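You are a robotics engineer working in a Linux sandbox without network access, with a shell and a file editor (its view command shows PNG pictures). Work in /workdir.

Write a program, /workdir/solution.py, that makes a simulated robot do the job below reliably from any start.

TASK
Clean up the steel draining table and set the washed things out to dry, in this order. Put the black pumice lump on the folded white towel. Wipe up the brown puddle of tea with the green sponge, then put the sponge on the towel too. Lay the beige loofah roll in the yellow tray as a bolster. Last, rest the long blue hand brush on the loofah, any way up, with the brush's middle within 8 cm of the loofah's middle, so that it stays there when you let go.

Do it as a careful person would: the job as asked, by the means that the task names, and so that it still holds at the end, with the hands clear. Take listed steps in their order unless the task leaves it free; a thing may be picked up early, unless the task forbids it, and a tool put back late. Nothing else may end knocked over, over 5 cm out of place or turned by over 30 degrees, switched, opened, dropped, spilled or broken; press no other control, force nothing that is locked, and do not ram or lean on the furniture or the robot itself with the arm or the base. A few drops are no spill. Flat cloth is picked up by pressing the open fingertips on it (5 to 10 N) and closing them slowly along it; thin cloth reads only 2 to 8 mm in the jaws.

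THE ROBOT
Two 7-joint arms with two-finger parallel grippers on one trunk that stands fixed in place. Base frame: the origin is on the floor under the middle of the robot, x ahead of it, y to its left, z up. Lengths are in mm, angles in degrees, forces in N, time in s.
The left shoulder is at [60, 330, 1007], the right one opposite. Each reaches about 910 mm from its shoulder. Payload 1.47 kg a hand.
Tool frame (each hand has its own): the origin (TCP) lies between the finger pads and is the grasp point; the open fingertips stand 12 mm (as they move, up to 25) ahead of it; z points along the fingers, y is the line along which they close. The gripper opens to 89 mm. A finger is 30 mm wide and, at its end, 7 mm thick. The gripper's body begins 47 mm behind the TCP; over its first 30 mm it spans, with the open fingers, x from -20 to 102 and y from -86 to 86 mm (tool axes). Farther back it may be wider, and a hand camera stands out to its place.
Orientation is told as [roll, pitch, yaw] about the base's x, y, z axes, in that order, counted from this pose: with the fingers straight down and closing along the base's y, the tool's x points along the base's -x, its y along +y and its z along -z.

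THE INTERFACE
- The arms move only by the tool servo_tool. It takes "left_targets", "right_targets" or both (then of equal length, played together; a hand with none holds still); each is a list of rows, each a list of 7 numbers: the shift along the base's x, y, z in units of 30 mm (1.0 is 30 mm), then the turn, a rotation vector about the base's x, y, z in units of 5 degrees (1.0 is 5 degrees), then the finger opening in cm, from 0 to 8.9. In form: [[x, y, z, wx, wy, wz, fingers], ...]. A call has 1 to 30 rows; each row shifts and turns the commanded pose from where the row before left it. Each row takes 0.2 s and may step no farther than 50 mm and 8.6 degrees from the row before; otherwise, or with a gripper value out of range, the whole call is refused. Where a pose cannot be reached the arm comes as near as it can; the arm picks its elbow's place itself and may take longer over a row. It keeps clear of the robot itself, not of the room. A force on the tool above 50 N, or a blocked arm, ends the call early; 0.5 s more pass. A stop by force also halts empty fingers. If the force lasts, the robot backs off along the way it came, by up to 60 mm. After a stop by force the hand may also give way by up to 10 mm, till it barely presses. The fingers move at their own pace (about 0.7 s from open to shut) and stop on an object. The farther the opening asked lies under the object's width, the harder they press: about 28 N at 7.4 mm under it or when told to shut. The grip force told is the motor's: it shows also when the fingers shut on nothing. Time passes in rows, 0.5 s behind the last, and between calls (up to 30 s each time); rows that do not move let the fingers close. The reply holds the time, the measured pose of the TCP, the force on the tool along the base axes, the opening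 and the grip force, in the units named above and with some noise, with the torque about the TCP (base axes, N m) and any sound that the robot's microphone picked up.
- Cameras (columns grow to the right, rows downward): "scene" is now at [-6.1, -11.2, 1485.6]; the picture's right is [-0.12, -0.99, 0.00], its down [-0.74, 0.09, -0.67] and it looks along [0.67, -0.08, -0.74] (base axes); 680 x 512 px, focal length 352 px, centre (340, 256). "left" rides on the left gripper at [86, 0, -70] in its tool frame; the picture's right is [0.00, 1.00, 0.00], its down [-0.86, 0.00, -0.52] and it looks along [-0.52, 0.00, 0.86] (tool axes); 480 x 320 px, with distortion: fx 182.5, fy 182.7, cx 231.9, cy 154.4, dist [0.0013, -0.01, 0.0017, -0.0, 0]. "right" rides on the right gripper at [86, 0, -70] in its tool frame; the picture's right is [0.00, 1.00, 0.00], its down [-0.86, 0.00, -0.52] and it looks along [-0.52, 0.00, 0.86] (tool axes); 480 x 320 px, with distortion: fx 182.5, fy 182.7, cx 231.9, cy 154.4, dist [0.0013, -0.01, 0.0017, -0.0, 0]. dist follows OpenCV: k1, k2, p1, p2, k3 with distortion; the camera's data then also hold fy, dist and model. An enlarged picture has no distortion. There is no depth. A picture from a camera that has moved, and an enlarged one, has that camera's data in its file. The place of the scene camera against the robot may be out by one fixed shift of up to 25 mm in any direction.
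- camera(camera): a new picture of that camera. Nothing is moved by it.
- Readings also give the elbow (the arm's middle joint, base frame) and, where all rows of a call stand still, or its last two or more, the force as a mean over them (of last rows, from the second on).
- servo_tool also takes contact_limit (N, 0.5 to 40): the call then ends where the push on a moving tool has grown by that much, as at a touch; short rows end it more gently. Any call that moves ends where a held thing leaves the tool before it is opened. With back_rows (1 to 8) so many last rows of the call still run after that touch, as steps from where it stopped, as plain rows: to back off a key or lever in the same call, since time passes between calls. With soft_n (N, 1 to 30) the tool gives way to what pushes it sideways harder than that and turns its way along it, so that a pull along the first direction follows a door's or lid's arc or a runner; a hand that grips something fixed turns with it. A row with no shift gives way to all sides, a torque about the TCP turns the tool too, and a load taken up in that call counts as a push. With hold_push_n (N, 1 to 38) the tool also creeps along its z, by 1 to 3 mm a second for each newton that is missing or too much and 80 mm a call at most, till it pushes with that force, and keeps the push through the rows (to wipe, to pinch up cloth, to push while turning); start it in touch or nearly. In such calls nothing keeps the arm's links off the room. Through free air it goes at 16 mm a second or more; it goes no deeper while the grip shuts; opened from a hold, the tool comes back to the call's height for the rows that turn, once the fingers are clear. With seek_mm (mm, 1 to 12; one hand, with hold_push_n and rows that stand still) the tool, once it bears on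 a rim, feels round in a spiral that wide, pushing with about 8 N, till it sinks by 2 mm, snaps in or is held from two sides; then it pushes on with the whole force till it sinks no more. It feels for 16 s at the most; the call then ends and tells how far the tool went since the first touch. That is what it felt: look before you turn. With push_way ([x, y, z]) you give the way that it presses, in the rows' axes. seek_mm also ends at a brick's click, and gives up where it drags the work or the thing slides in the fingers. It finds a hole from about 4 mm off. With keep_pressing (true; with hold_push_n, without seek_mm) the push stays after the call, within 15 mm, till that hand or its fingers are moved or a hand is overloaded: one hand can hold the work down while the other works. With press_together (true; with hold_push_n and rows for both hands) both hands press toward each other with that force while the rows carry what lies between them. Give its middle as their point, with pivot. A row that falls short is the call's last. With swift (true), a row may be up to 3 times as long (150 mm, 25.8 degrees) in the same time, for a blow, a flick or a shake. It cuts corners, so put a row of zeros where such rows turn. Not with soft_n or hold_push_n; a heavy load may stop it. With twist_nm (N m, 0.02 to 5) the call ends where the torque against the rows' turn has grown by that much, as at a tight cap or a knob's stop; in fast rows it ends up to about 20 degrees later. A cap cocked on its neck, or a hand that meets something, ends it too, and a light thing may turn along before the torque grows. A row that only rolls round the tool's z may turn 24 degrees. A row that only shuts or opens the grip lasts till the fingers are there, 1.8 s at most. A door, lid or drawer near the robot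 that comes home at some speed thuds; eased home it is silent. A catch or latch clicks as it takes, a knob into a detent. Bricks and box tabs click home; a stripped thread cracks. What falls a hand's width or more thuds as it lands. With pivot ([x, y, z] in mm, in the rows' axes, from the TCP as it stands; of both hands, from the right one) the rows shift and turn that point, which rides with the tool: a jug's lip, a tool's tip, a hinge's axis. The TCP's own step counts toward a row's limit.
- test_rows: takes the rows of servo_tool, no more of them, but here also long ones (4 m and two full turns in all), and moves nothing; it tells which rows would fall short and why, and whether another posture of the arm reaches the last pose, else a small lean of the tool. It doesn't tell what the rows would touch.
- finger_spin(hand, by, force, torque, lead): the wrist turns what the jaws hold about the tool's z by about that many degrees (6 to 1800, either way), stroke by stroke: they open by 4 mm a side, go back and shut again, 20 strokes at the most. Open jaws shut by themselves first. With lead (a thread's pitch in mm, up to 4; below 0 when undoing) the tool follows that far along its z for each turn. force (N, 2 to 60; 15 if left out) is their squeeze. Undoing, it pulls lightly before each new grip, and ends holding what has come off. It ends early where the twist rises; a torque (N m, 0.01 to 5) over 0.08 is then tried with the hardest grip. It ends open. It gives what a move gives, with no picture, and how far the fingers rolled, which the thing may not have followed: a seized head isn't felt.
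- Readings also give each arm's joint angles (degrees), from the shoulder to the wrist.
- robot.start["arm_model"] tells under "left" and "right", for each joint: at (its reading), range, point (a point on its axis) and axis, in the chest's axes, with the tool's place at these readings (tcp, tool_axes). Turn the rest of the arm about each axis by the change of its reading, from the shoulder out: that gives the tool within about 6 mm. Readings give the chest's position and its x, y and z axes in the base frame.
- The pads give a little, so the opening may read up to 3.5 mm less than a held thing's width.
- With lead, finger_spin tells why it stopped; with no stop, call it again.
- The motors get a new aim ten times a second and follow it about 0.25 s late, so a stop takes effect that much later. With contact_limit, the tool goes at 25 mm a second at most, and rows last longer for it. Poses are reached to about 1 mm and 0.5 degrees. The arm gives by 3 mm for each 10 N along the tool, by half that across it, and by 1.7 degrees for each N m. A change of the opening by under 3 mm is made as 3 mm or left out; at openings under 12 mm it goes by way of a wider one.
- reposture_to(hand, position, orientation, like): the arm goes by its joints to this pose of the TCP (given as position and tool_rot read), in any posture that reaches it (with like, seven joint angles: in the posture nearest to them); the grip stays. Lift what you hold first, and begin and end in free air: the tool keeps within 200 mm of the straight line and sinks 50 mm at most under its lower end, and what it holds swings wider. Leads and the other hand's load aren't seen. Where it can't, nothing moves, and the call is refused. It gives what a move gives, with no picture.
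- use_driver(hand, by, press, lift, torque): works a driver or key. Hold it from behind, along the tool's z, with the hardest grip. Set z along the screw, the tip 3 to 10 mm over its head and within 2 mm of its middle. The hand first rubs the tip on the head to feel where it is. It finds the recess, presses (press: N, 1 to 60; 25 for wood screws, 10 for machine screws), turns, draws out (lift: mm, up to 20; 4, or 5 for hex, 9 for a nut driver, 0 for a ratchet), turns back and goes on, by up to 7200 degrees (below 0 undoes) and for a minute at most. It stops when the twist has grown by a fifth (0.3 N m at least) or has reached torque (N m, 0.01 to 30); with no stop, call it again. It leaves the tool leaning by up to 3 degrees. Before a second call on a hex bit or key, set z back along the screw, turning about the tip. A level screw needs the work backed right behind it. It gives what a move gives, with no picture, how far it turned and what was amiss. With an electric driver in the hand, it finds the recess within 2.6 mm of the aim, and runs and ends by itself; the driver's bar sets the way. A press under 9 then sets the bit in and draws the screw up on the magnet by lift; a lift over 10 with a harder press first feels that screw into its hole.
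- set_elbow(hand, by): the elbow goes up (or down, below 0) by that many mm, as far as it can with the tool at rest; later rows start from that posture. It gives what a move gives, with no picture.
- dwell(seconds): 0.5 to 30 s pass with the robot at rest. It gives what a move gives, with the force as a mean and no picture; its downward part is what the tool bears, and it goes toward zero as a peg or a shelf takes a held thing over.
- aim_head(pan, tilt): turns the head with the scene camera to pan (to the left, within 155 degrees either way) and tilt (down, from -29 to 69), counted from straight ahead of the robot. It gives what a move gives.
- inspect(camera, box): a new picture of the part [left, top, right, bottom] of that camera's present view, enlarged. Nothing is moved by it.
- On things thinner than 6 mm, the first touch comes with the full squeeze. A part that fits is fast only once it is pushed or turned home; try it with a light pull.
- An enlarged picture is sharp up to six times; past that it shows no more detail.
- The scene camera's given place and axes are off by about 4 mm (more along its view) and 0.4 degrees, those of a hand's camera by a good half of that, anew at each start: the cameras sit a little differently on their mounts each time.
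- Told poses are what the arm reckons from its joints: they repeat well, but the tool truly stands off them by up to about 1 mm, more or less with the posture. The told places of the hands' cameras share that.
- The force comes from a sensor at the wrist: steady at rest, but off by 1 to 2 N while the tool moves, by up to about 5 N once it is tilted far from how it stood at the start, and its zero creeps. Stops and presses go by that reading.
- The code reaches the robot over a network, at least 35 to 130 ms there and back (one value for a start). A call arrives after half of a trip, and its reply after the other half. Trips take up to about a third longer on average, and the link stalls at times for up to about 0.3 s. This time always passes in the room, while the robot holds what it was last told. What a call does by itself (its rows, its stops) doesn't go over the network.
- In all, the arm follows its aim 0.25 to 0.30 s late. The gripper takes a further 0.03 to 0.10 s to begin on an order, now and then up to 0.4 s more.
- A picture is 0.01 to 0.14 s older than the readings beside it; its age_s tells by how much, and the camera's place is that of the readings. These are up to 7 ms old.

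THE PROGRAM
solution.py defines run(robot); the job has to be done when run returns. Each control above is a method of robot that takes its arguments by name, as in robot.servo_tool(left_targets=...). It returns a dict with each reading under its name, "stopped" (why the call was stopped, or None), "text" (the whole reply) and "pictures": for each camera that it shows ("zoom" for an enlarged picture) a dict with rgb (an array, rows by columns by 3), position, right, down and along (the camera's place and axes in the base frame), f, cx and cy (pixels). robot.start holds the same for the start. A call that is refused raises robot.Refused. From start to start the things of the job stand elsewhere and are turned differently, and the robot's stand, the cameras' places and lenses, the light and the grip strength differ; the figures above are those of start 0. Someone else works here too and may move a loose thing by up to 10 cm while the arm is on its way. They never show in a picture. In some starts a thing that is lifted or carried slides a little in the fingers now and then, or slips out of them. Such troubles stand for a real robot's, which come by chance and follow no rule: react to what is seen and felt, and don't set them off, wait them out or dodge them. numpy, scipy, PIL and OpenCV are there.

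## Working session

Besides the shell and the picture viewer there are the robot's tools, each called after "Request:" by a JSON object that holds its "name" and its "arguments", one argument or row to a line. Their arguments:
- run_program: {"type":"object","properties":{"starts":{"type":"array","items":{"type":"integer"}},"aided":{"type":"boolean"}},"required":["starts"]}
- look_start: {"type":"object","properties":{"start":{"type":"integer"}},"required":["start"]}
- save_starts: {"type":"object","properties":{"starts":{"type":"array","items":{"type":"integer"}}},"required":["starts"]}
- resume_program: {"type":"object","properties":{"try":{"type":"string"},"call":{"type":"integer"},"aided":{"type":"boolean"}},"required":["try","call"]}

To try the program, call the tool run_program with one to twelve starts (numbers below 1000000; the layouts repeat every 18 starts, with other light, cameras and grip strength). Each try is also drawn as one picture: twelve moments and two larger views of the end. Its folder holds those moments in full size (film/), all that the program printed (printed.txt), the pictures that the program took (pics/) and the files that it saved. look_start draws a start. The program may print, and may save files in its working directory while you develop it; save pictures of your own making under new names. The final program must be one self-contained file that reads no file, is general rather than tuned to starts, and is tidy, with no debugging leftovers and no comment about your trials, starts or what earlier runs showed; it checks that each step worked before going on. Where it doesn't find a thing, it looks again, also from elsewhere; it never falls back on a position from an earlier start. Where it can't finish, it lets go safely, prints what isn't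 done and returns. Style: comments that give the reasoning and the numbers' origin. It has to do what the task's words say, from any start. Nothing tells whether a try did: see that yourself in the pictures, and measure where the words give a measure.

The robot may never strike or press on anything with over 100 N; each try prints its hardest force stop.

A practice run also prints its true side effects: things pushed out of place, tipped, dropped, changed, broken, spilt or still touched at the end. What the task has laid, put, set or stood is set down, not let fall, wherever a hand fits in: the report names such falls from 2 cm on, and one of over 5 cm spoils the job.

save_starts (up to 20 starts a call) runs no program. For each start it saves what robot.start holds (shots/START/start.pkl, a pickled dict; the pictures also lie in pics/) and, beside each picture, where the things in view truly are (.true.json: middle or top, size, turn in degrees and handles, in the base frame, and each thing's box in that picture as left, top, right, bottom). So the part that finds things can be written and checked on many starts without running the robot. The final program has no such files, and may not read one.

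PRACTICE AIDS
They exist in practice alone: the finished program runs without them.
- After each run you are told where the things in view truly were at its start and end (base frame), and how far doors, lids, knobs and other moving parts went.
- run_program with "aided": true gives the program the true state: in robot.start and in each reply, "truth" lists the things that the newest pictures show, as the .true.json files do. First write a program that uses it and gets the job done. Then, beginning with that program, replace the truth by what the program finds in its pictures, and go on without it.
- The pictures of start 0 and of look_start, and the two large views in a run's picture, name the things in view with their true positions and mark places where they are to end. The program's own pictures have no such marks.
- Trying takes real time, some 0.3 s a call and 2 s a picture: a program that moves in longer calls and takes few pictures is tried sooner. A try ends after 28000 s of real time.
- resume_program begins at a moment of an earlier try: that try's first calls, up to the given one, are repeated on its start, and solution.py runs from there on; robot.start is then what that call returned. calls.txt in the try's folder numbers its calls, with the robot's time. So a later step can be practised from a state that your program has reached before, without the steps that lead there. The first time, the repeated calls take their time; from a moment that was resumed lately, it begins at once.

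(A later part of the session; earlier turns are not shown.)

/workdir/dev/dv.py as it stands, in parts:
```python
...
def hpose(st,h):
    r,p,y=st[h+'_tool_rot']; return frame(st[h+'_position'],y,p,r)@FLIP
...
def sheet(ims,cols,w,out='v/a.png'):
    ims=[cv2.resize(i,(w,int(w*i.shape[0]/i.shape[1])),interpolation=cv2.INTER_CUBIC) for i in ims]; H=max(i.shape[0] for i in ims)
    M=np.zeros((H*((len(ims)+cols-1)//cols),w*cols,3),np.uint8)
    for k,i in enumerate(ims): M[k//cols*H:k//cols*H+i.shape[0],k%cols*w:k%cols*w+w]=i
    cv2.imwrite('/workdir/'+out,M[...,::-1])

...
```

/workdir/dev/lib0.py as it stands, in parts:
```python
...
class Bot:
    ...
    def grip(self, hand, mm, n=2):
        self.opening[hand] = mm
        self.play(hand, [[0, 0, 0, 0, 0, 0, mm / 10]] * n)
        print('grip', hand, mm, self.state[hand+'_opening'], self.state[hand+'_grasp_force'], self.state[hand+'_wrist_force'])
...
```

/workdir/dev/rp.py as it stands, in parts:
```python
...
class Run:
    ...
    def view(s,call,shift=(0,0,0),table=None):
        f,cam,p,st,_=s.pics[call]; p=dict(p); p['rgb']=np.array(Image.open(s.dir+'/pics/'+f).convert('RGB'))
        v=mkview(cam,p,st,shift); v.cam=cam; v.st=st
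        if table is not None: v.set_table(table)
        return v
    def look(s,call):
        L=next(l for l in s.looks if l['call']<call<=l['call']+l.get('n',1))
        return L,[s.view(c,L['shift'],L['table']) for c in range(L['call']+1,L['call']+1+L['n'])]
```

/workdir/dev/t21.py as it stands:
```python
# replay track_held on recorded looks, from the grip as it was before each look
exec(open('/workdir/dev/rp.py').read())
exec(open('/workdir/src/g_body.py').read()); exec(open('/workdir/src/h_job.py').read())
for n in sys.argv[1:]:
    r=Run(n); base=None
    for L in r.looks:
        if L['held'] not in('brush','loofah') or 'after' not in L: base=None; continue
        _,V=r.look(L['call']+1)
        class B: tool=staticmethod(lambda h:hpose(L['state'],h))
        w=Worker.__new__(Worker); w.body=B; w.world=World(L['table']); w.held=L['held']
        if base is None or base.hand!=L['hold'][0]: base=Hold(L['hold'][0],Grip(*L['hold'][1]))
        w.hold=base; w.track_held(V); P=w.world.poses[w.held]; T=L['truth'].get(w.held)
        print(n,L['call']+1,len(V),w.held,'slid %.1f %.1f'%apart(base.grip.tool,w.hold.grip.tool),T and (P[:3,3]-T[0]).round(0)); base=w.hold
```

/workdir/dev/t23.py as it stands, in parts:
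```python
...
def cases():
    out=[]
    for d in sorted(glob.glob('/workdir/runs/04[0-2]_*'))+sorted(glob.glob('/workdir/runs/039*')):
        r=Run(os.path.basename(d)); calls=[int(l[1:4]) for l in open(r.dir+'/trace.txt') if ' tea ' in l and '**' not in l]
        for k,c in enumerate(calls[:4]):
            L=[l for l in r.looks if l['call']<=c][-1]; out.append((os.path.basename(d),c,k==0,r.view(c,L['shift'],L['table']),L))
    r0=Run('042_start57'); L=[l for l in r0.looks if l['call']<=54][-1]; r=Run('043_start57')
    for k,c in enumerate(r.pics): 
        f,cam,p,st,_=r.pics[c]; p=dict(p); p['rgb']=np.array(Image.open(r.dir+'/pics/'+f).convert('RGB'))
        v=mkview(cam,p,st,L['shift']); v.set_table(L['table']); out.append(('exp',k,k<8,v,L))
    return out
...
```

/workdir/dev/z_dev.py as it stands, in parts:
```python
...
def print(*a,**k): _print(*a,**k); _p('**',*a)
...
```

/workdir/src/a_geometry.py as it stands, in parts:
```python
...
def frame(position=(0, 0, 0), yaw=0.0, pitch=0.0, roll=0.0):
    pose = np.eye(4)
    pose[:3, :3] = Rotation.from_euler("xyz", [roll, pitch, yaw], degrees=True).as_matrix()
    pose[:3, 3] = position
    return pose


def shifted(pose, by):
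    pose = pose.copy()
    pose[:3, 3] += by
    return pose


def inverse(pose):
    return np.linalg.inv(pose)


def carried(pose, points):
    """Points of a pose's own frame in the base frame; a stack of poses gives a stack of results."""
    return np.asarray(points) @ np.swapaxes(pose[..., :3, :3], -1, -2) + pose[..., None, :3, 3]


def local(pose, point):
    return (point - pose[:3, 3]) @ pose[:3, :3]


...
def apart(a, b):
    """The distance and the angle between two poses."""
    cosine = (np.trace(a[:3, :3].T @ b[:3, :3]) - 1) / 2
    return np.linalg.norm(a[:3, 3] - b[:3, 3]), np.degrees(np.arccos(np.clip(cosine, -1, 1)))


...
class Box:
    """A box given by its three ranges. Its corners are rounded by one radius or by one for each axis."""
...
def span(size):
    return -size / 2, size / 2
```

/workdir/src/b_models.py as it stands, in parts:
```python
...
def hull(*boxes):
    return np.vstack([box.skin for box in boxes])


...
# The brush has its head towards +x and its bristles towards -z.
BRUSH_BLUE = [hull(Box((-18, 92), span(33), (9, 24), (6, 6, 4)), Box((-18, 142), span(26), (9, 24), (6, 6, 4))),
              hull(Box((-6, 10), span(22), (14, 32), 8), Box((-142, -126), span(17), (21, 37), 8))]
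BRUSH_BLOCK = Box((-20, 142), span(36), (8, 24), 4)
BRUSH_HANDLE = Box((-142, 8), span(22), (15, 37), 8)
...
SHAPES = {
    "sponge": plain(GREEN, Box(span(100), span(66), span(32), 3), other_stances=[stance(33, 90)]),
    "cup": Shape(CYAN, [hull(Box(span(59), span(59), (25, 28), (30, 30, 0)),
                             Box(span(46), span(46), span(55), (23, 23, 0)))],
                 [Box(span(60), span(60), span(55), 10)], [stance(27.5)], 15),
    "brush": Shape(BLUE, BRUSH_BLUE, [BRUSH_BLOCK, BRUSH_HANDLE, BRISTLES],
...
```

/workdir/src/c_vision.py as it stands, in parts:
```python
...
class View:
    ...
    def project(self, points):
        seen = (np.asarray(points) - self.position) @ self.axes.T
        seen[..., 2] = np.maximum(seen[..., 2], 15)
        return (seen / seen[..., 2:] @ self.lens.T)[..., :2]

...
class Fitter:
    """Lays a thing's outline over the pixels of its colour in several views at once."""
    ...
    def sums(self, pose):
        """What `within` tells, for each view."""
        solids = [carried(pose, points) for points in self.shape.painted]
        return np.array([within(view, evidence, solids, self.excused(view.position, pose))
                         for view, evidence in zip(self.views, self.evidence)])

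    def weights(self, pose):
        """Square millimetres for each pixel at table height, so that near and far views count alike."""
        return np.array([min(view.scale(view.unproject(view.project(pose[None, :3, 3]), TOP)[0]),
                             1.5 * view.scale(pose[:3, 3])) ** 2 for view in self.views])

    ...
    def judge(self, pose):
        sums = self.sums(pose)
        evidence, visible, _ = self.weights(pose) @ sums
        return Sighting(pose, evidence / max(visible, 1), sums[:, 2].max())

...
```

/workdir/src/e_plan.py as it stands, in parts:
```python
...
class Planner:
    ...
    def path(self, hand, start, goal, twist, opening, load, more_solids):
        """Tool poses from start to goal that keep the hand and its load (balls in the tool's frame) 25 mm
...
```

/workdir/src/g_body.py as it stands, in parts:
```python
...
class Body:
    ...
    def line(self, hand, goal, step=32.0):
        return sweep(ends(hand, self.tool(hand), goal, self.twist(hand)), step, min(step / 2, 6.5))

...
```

```bash
cd /workdir && cat > dev/t25.py <<'E'
exec(open('/workdir/dev/rp.py').read())
def rect(v,P,plane,level,k=4):
    xs=np.arange(-160,160,1/k); ys=np.arange(55,-55,-1/k); X,Y=np.meshgrid(xs,ys); Z=np.full_like(X,level)
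    G=np.stack([X,Y,Z] if plane=='xy' else [X,Z,Y],-1)
    im=cv2.remap(v.rgb,v.project(carried(P,G)).astype(np.float32),None,cv2.INTER_CUBIC)
    im=np.clip(im*1.4,0,255).astype(np.uint8)
    for x in range(-140,141,20): cv2.line(im,(int((x+160)*k),0),(int((x+160)*k),8+8*(x==0)),(255,0,0),1)
    for y in range(-40,41,10): cv2.line(im,(0,int((55-y)*k)),(8+8*(y==0),int((55-y)*k)),(255,0,0),1)
    for p in SHAPES['brush'].painted:
        q=p[:,[0,1 if plane=='xy' else 2]]; cv2.polylines(im,[cv2.convexHull(np.c_[(q[:,0]+160)*k,(55-q[:,1])*k].astype(np.int32))],True,(255,0,0),1)
    return im
r=Run('042_start55'); ims=[]
for c in (152,):
    L,V=r.look(c); T=L['truth']['brush']; print(T,local(frame(T[0],T[1]),V[1].position))
    for roll in (90,-90):
        P=frame(T[0],T[1],0,roll)
        if P[0,2]<0: ims.append(rect(V[1],P,'xz',0))
r=Run('042_start63'); L,V=r.look(126); T=L['truth']['brush']; ims.append(rect(V[1],frame(T[0],T[1],-2,180),'xy',26)); print(T)
r=Run('042_start60'); L=[l for l in r.looks if l['held']=='brush'][0]; L=[l for l in r.looks if l['call']<L['call']][-1]; L,V=r.look(L['call']+1); T=L['truth']['brush']; ims.append(rect(V[1],frame(T[0],T[1]),'xy',26)); print(T,local(frame(T[0],T[1]),V[1].position))
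sheet(ims,1,1280)
E
python3 dev/t25.py
```

```text
([748.0, 101.0, 914.0], 94.0, 90) [206.76420464  25.23833751 164.5       ]
([758.0, 52.0, 951.0], 180.0, 178)
([754.0, -92.0, 899.0], 6.0, 0) [ 22.50725308  -0.15348941 209.5       ]
```

View /workdir/v/a.png

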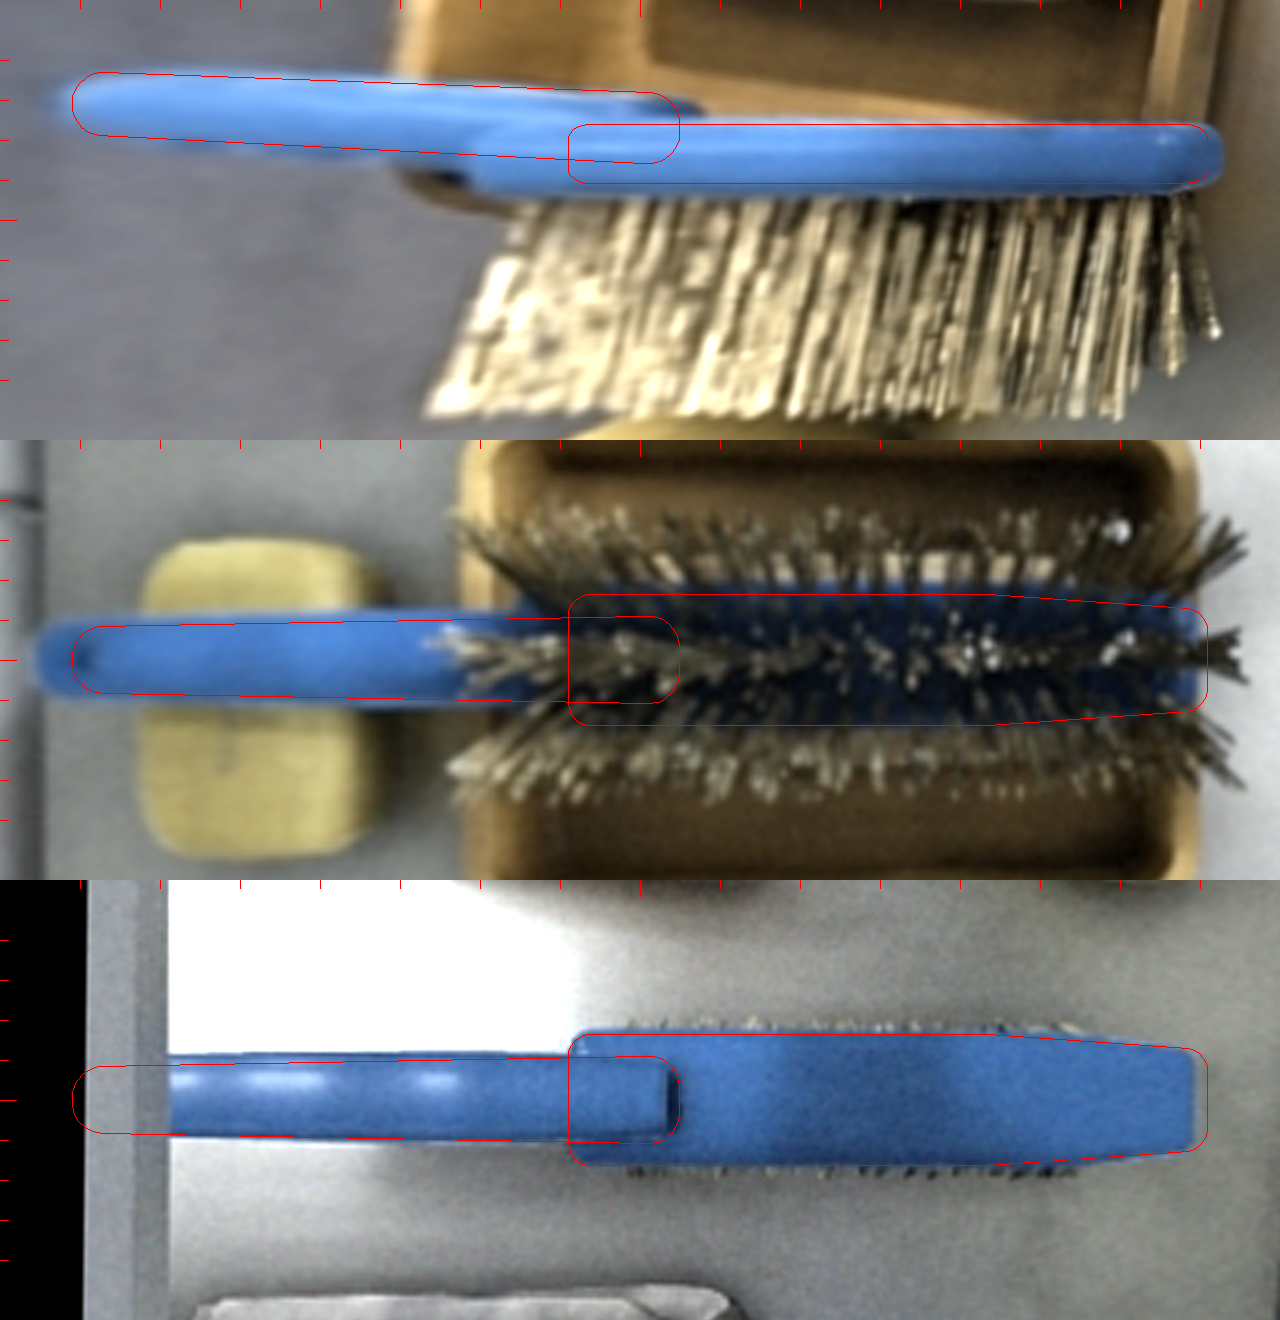

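```bash
cd /workdir && cat > dev/t26.py <<'E'
exec(open('/workdir/dev/rp.py').read())
D=[]
for d in sorted(glob.glob('/workdir/runs/04[0-2]_*')):
    n=os.path.basename(d); r=Run(n); base=None; k=0
    for L in r.looks:
        if 'after' not in L or 'brush' not in L['truth']: continue
        T=L['truth']['brush']
        if L['held']=='brush':
            if base is None or base[0]!=L['hold'][0]: base=L['hold']
            P=hpose(L['state'],base[0])@inverse(base[1][0]); P=shifted(P,T[0]-P[:3,3])
            if abs(np.degrees(np.arccos(np.clip(P[2,2],-1,1)))-T[2])>1.2: continue
        elif T[2]==0: P=frame(T[0],T[1])
        elif T[2]==90: P=frame(T[0],T[1],0,90); P=P if P[0,2]<0 else frame(T[0],T[1],0,-90); k+=1
        else: continue
        if k>5: continue
        for c in range(L['call']+1,L['call']+1+L['n']):
            cam=r.pics[c][1]; pos=r.pics[c][2]['position']
            if (cam!='scene' and np.linalg.norm(pos-P[:3,3])<300) or (cam=='scene' and L['held']=='brush'):
                v=r.view(c,L['shift'],L['table']); F=Fitter('brush',[v],{}); v.matches={}; v.chroma=v.hue=v.saturation=v.light=v.brightness=v.rgb=None
                if F.judge(P).seen>0.25: D.append([F,P,v.position.copy()])
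print(len(D))
def model(q):
    return [hull(Box((q[0],q[1]),span(q[2]),(q[3],q[4]),(6,6,4)),Box((q[0],q[5]),span(q[6]),(q[3],q[4]),(6,6,4))),
            hull(Box((q[7]-16,q[7]),span(q[8]),(q[9],q[10]),q[11]),Box((q[12],q[12]+20),span(q[13]),(q[14],q[15]),q[16]))]
def total(q):
    sh=SHAPES['brush']._replace(painted=model(q)); s=0
    for F,P,_ in D: F.shape=sh; s+=F.sums(P)[0,0]*F.weights(P)[0]
    return s
q=np.array([-18,92,33,9,24,142,26,10,22,14,32,8,-142,17,21,37,8],float); print(total(q))
for it in range(3):
    total(q)
    for F,P,p0 in D:      # the camera's own error: across its view only
        v=F.views[0]; best=None; lim=6 if v.from_head else 2
        for a,b in product(np.linspace(-lim,lim,7),repeat=2):
            v.position=p0+a*v.axes[0]+b*v.axes[1]; s=F.sums(P)[0,0]*F.weights(P)[0]-3*np.hypot(a,b)
            if best is None or s>best[0]: best=s,v.position
        v.position=best[1]
    best=total(q)
    for step in (2,1,0.5):
        go=True
        while go:
            go=False
            for i,sg in product(range(len(q)),(1,-1)):
                t=q.copy(); t[i]+=sg*step; s=total(t)
                if s>best+20: q,best,go=t,s,True
    print(best,q.tolist(),flush=True)
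E
time python3 dev/t26.py
```

```text
129
544877.0853353676
686097.0577153759 [-20.0, 98.5, 33.5, 7.0, 21.5, 141.0, 27.0, 0.0, 22.0, 11.0, 30.0, 7.0, -138.0, 18.0, 22.0, 38.0, 8.0]
701370.6805179331 [-20.0, 108.0, 33.5, 6.5, 21.0, 141.0, 26.5, 0.0, 22.0, 11.5, 29.0, 6.0, -136.0, 19.0, 22.0, 36.0, 6.0]
703181.4577874963 [-20.0, 107.0, 33.5, 6.0, 21.0, 141.0, 26.5, 0.0, 22.0, 11.5, 28.5, 6.0, -135.5, 19.0, 22.0, 36.0, 5.5]
real	0m48.761s
user	0m48.074s
sys	0m0.661s
```

```bash
cd /workdir && python3 - <<'E'
s=open('dev/t26.py').read()
s=s.replace("Box((q[12],q[12]+20),span(q[13]),(q[14],q[15]),q[16]))]","Box((q[12],q[12]+20),span(q[13]),(q[14],q[15]),q[16]),Box((q[17],q[17]+14),span(q[18]),(q[19],q[20]),7))]")
s=s.replace("q=np.array([-18,92,33,9,24,142,26,10,22,14,32,8,-142,17,21,37,8],float)","q=np.array([-20,100,33.5,7,22,141,26.5,2,22,12,29,6,-110,21,19,36,7,-142,16,24,36],float)")
open('dev/t26.py','w').write(s)
E
python3 dev/t26.py
```

```text
129
580850.5011084942
702131.1486904748 [-20.5, 105.0, 34.0, 7.0, 21.0, 141.0, 26.5, 8.0, 21.5, 10.5, 27.5, 6.0, -112.5, 20.0, 19.0, 36.0, 7.0, -139.5, 16.0, 22.0, 36.0]
703961.8976508026 [-20.5, 105.0, 34.0, 6.5, 21.0, 141.0, 26.5, 8.0, 21.5, 10.5, 27.5, 6.0, -115.0, 20.0, 19.0, 36.0, 7.0, -139.5, 16.5, 22.5, 35.5]
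704297.6874473903 [-20.5, 105.0, 33.5, 6.0, 21.0, 141.0, 26.5, 8.0, 21.5, 10.5, 27.5, 6.0, -119.0, 20.0, 19.0, 36.0, 7.0, -139.5, 16.5, 22.5, 35.5]
```

```bash
cd /workdir && python3 - <<'E'
import sys; sys.path.insert(0,'/workdir/dev'); from ed import sub
sub('src/b_models.py',
('''BRUSH_BLUE = [hull(Box((-18, 92), span(33), (9, 24), (6, 6, 4)), Box((-18, 142), span(26), (9, 24), (6, 6, 4))),
              hull(Box((-6, 10), span(22), (14, 32), 8), Box((-142, -126), span(17), (21, 37), 8))]
''','''BRUSH_BLUE = [hull(Box((-20, 105), span(34), (7, 22), (6, 6, 4)), Box((-20, 141), span(27), (7, 22), (6, 6, 4))),
              hull(Box((-8, 8), span(22), (11, 28), 6), Box((-139, -110), span(19.5), (20, 36), 7))]
'''))
s=open('dev/t21.py').read()
a=s.index("        print(n,")
s=s[:a]+'''        e=P[:3,3]-T[0]; dt=np.degrees(np.arccos(np.clip(P[2,2],-1,1)))-T[2] if w.held=='brush' else 0; sl=apart(base.grip.tool,w.hold.grip.tool)
        if max(sl)>0.1 or np.abs(e).max()>8 or abs(dt)>3: print(n,L['call']+1,len(V),w.held,'slid %.1f %.1f'%sl,e.round(0),'tilt err %.0f'%dt)
        base=w.hold
'''
s=s.replace("    r=Run(n); base=None","    r=Run(n); base=None; r.looks=[l for l in r.looks if l['call']<146]")
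open('dev/t21.py','w').write(s)
E
python3 dev/t21.py 040_start2 040_start14 040_start10 041_start36 041_start41 041_start49 041_start64 042_start55 042_start58 042_start60 042_start61 042_start62 042_start63 042_start66 042_start71
```

```text
040_start2 116 2 brush slid 0.0 3.3 [-5. -1.  4.] tilt err -3
040_start14 112 2 brush slid 12.9 5.7 [-0. -2.  3.] tilt err -1
041_start36 134 2 brush slid 0.0 8.5 [ 1. -0. -4.] tilt err 2
041_start36 137 2 brush slid 0.0 6.5 [ 1. -0. -0.] tilt err 2
041_start41 133 2 brush slid 0.0 6.0 [ 2. -1. -0.] tilt err 4
041_start41 136 2 brush slid 0.0 0.0 [ 2. -2. -2.] tilt err 4
041_start41 139 2 brush slid 0.0 0.0 [ 2. -1. -1.] tilt err 4
041_start64 122 2 brush slid 0.0 5.7 [-2. -1.  5.] tilt err -1
041_start64 125 2 brush slid 0.0 3.3 [-1. -1.  7.] tilt err -1
042_start58 113 2 brush slid 14.0 0.0 [13. -1. -1.] tilt err -0
042_start58 116 2 brush slid 13.0 0.0 [-1. -0. -0.] tilt err 0
042_start60 106 1 brush slid 0.0 3.3 [ 0. -3.  0.] tilt err 0
042_start60 119 2 brush slid 0.0 0.0 [ 0.  2. -4.] tilt err 4
042_start61 120 2 brush slid 0.0 11.2 [-0.  0. -9.] tilt err -1
042_start61 123 2 brush slid 0.0 0.0 [-1.  0. -9.] tilt err -1
042_start61 126 2 brush slid 0.0 0.0 [-1.  0. -8.] tilt err -1
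042_start62 100 1 brush slid 0.0 3.2 [1. 0. 0.] tilt err -0
042_start63 112 2 brush slid 0.0 6.0 [ 0. -1. -2.] tilt err 4
042_start63 115 2 brush slid 0.0 0.0 [ 0. -0. -2.] tilt err 4
042_start63 118 2 brush slid 0.0 0.0 [ 0. -1. -2.] tilt err 4
042_start66 98 1 brush slid 0.0 4.4 [ 0. -2. -0.] tilt err 0
042_start66 111 2 brush slid 0.0 17.2 [ -3.   1. -19.] tilt err -7
042_start66 114 2 brush slid 0.0 0.0 [ -4.   1. -16.] tilt err -7
042_start66 117 2 brush slid 0.0 0.0 [ -3.   1. -16.] tilt err -7
042_start66 120 2 brush slid 0.0 0.0 [  0.   0. -12.] tilt err 16
042_start66 123 2 brush slid 0.0 16.4 [-2. -0.  2.] tilt err -0
042_start66 126 2 brush slid 0.0 12.0 [ 0.  1. -2.] tilt err 10
```

```bash
cd /workdir && ls && wc -l src/* && cat build.sh && cat src/a_geometry.py src/b_models.py
```

```text
build.sh
dev
mont.py
pics
runs
shots
solution.py
src
start0
util.py
v
  102 src/a_geometry.py
  136 src/b_models.py
  288 src/c_vision.py
  154 src/d_world.py
  443 src/e_plan.py
   31 src/f_goals.py
  106 src/g_body.py
  501 src/h_job.py
 1761 total
#!/bin/sh
cd /workdir
if [ "$1" = final ]; then cat src/*.py > solution.py; else cat src/*.py dev/z_dev.py > solution.py; fi
python3 -m py_compile solution.py && wc -l solution.py; rm -rf __pycache__
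"""Clear the steel draining table and set the washed things out to dry.

The pumice goes on the towel, the sponge wipes up the tea and follows it, the loofah goes into the
tray and the brush on to the loofah.

Seeing: each thing is a few rounded boxes of one colour, whose outline is fitted to the pictures of
the head and the hands. Moving: the same boxes are the obstacles among which grips and paths are
chosen. Every grip and every set-down is preceded by a fresh look and followed by a check.

Lengths are in mm, angles in degrees, forces in N. A pose is a 4 x 4 matrix in the base frame.
"""
from collections import namedtuple
from contextlib import suppress
from functools import lru_cache
from itertools import product

import cv2
import numpy as np
from scipy.spatial import cKDTree
from scipy.spatial.transform import Rotation

# ---------------------------------------------------------------------------------------------------
# Geometry
# ---------------------------------------------------------------------------------------------------

UP = np.array([0.0, 0.0, 1.0])


def wrap(angle, period=360.0):
    return (angle + period / 2) % period - period / 2


def frame(position=(0, 0, 0), yaw=0.0, pitch=0.0, roll=0.0):
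    pose = np.eye(4)
    pose[:3, :3] = Rotation.from_euler("xyz", [roll, pitch, yaw], degrees=True).as_matrix()
    pose[:3, 3] = position
    return pose


def shifted(pose, by):
    pose = pose.copy()
    pose[:3, 3] += by
    return pose


def inverse(pose):
    return np.linalg.inv(pose)


def carried(pose, points):
    """Points of a pose's own frame in the base frame; a stack of poses gives a stack of results."""
    return np.asarray(points) @ np.swapaxes(pose[..., :3, :3], -1, -2) + pose[..., None, :3, 3]


def local(pose, point):
    return (point - pose[:3, 3]) @ pose[:3, :3]


def bearing(vector):
    return np.degrees(np.arctan2(vector[1], vector[0]))


def apart(a, b):
    """The distance and the angle between two poses."""
    cosine = (np.trace(a[:3, :3].T @ b[:3, :3]) - 1) / 2
    return np.linalg.norm(a[:3, 3] - b[:3, 3]), np.degrees(np.arccos(np.clip(cosine, -1, 1)))


def nearly(a, b, distance, angle):
    return np.less(apart(a, b), (distance, angle)).all()


# Directions spread evenly over a sphere (Fibonacci lattice).
_K = np.arange(160) + 0.5
_Z = 1 - _K / 80
DIRECTIONS = np.c_[np.sqrt(1 - _Z ** 2) * np.cos(2.39996 * _K), np.sqrt(1 - _Z ** 2) * np.sin(2.39996 * _K), _Z]


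class Box:
    """A box given by its three ranges. Its corners are rounded by one radius or by one for each axis."""

    def __init__(self, x, y, z, corner=0.0):
        low, high = np.sort(np.array([x, y, z], float)).T
        self.middle, self.half = (low + high) / 2, (high - low) / 2
        radii = np.minimum(corner, self.half)
        self.radius = radii.min()
        bulge = DIRECTIONS * (radii > 0)
        bulge /= np.maximum(np.linalg.norm(bulge, axis=1, keepdims=True), 1e-9)
        self.skin = np.unique(self.middle + np.sign(DIRECTIONS) * (self.half - radii) + radii * bulge, axis=0)

    def balls(self):
        """Rows of x, y, z and radius: balls that fill the box, near enough for a 4 mm wall not to pass."""
        core = self.half - self.radius
        axes = [np.linspace(-c, c, int(np.ceil(2 * c / (8 + 1.2 * self.radius))) + 1) for c in core]
        points = self.middle + np.array(list(product(*axes)))
        return np.c_[points, np.full(len(points), self.radius)]


def span(size):
    return -size / 2, size / 2


# ---------------------------------------------------------------------------------------------------
# The things, the furniture and the robot. Sizes are measured; each frame lies in its thing's middle.
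# ---------------------------------------------------------------------------------------------------

TOP = 860.0                      # height of the table top
LEVEL = {"table": TOP, "towel": TOP + 54, "tray": TOP + 4, "loofah": TOP + 65}     # what things are laid on
TABLE = np.array([560.0, 760.0])  # its depth and width; its frame has x towards the wall and z = 0 on it

# Ranges of hue (0 yellow, 90 red, -40 green, -135 blue), saturation and brightness, as View measures
# them. The lower limits of brightness keep out the dim mirror images in the steel.
Colour = namedtuple("Colour", "hue saturation brightness")
GREEN = Colour((-70, -20), (0.36, 2), (0.15, 9))
BLUE = Colour((-155, -124), (0.33, 2), (0.15, 9))
CYAN = Colour((-126, -95), (0.33, 2), (0.05, 9))
YELLOW = Colour((17, 40), (0.32, 2), (0.25, 9))
LEMON = Colour((0, 17), (0.3, 2), (0.5, 9))
BEIGE = Colour((14, 40), (0.15, 0.36), (0.7, 9))
STRAW = Colour((5, 32), (0.12, 0.38), (0.3, 9))
BROWN = Colour((10, 40), (0.17, 0.7), (0.3, 9))
BLACK = Colour((-215, -55), (-1, 0.3), (0.001, 0.85))    # bluish, unlike the shadows between the things
SOOT = Colour((-999, 999), (-1, 0.3), (0.001, 0.7))
WHITE = Colour((-999, 999), (-1, 0.12), (1.4, 9))

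# painted: the convex parts that show the colour, as points. solid: the boxes to keep clear of.
# stances: the ways it can lie, as its pose over a point of the surface.
# period: the turn about the vertical after which it looks the same.
Shape = namedtuple("Shape", "colour painted solid stances period")


def hull(*boxes):
    return np.vstack([box.skin for box in boxes])


def stance(height, roll=0.0, pitch=0.0):
    return frame(height * UP, 0, pitch, roll)


def plain(colour, box, other_stances=()):
    return Shape(colour, [box.skin], [box], [stance(box.half[2]), *other_stances], 180)


# The brush has its head towards +x and its bristles towards -z.
BRUSH_BLUE = [hull(Box((-20, 105), span(34), (7, 22), (6, 6, 4)), Box((-20, 141), span(27), (7, 22), (6, 6, 4))),
              hull(Box((-8, 8), span(22), (11, 28), 6), Box((-139, -110), span(19.5), (20, 36), 7))]
BRUSH_BLOCK = Box((-20, 142), span(36), (8, 24), 4)
BRUSH_HANDLE = Box((-142, 8), span(22), (15, 37), 8)
BRISTLES = Box((-16, 140), span(44), (-39, 8), 6)
STRAY_BRISTLES = Box((-26, 150), span(58), (-41, -10), 5)     # they hide things but are in nobody's way
TRAY_WALLS = [Box((s * 96, s * 101), span(142), span(40)) for s in (1, -1)] + \
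             [Box(span(202), (s * 66, s * 71), span(40)) for s in (1, -1)]
LOOFAH_ENDS = [Box((s * 70, s * 75), span(59), span(59), (0, 30, 30)) for s in (1, -1)]
SPOUT = Box((-80, 40), span(38), (58, 78), 6)
LUMP = np.array([(-7, 7, 17), (0, -11, 12), (11, 0, 13), (-31, 1, 4), (23, 1, -1), (13, -15, -4), (-32, 0, -8),
                 (-27, -9, -9), (-8, -16, -9), (16, -14, -9), (24, -2, -9), (19, 19, -8), (-23, 17, -9),
                 (17, -3, -14)], float)       # the corners of the pumice

# In the order in which they are looked for: a thing found explains pixels that would mislead later.
SHAPES = {
    "sponge": plain(GREEN, Box(span(100), span(66), span(32), 3), other_stances=[stance(33, 90)]),
    "cup": Shape(CYAN, [hull(Box(span(59), span(59), (25, 28), (30, 30, 0)),
                             Box(span(46), span(46), span(55), (23, 23, 0)))],
                 [Box(span(60), span(60), span(55), 10)], [stance(27.5)], 15),
    "brush": Shape(BLUE, BRUSH_BLUE, [BRUSH_BLOCK, BRUSH_HANDLE, BRISTLES],
                   [stance(39), stance(30, 180, 2.6), stance(18, 90), stance(18, -90)], 360),
    "tray": Shape(YELLOW, [hull(Box(span(207), span(147), (16, 20), (18, 18, 0)),
                                Box(span(192), span(132), span(40), (14, 14, 0)))],
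                  TRAY_WALLS + [Box(span(200), span(140), (-20, -16))], [stance(20)], 180),
    "soap": plain(LEMON, Box(span(92), span(57), span(36), 14)),
    "dispenser": Shape(SOOT, [SPOUT.skin], [SPOUT, Box((-25, 82), span(78), span(156), 15),
                                             Box((12, 38), span(26), (78, 100), 8)], [stance(78)], 180),
    "towel": Shape(WHITE, [Box(span(230), span(166), (-27, 26), (28, 12, 26)).skin],
                   [Box(span(238), span(176), (-27, 32), 15)], [stance(27)], 180),
    "loofah": Shape(BEIGE, [Box(span(150), span(59), span(59), (8, 30, 30)).skin],
                    [Box(span(151), span(61), span(61), 22)], [stance(30.5)], 180),
    "pumice": Shape(BLACK, [LUMP], [Box((-32, 25), (-17, 20), (-14, 17), 12)], [stance(14)], 360),
}
# Seen from close above, the steel glares as white as the towel, and the robot's own dark chest looks
# like the spout. These two are taken from the head's pictures alone.
HEAD_ONLY = ("towel", "dispenser")
BYSTANDERS = ("cup", "soap", "dispenser")       # they have no part in the job

# What stands round the table, in the table's frame.
ROOM = [
    Box(span(TABLE[0]), span(TABLE[1]), (-100, 0)),    # the top itself
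    Box((285, 400), span(3000), (-900, 1500)),         # the wall behind it
    Box((120, 290), (-330, 1200), (425, 900)),         # the shelf on that wall
    Box((-300, 290), (385, 1100), (-300, 45)),         # the sink
    Box((0, 290), (560, 760), (0, 420)),               # its tap
    Box((-1000, 290), (-1000, -640), (-900, 1500)),    # the drying rack and the wall on the right
]

HANDS = ("left", "right")
SHOULDER = {"left": np.array([60.0, 330.0, 1007.0]), "right": np.array([60.0, -330.0, 1007.0])}
FLIP = frame(pitch=180)          # the tool's axes at the orientation [0, 0, 0]
OPEN = 89.0


def fingertip(opening):
    """How far the tips stand ahead of the TCP: they swing forward as they close."""
    return np.interp(opening, [40, 60, 70, OPEN], [24, 21, 18, 12])


def hand_boxes(opening):
    """The hand in the tool frame: both fingers (three boxes each), then the body, camera and flange."""
    inner, tip = opening / 2, fingertip(opening)
    boxes = []
    for s in (1, -1):
        boxes += [Box(span(30), (s * inner, s * (inner + 7)), (tip - 22, tip), 3),
                  Box(span(30), (s * inner, s * (inner + 15)), (tip - 55, tip - 20), 6),
                  Box(span(26), (s * 25, s * (inner + 42)), (-90, tip - 55), 12)]
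    return boxes + [Box(span(44), span(104), (-110, -47), 15), Box((-52, 42), span(104), (-150, -80), 25),
                    Box((70, 106), span(36), (-98, -58), 10), Box((35, 85), span(20), (-145, -90), 10),
                    Box(span(100), span(100), (-300, -140), 50)]


def before_own_camera(opening):
    """What a hand's camera sees of the hand: the fingers and the front edge of the body."""
    return hand_boxes(opening)[:6] + [Box((0, 38), span(104), (-70, -47))]


def arm_solids(model, angles, chest):
    """The arm's links as capsules, from the robot's own model of its joints."""
    moved, points, axes = chest, [], []
    for point, axis, at, angle in zip(model["point"], model["axis"], model["at"], angles):
        points.append(carried(moved, [point])[0])
        axes.append(moved[:3, :3] @ axis)
        turn = np.eye(4)
        turn[:3, :3] = Rotation.from_rotvec(np.multiply(axis, angle - at), degrees=True).as_matrix()
        moved = moved @ shifted(turn, point - turn[:3, :3] @ point)
    forearm = points[4] + axes[4] * ((points[3] - points[4]) @ axes[4])     # it leaves the elbow sideways
    wrist = points[6] + axes[6] * ((points[4] - points[6]) @ axes[6])
    chain = [points[1] - 200 * UP, points[1], points[2], points[3], forearm, points[4], wrist]
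    return [np.r_[a + radius * DIRECTIONS, b + radius * DIRECTIONS]
            for a, b, radius in zip(chain, chain[1:], (85, 85, 80, 75, 72, 62))]
```

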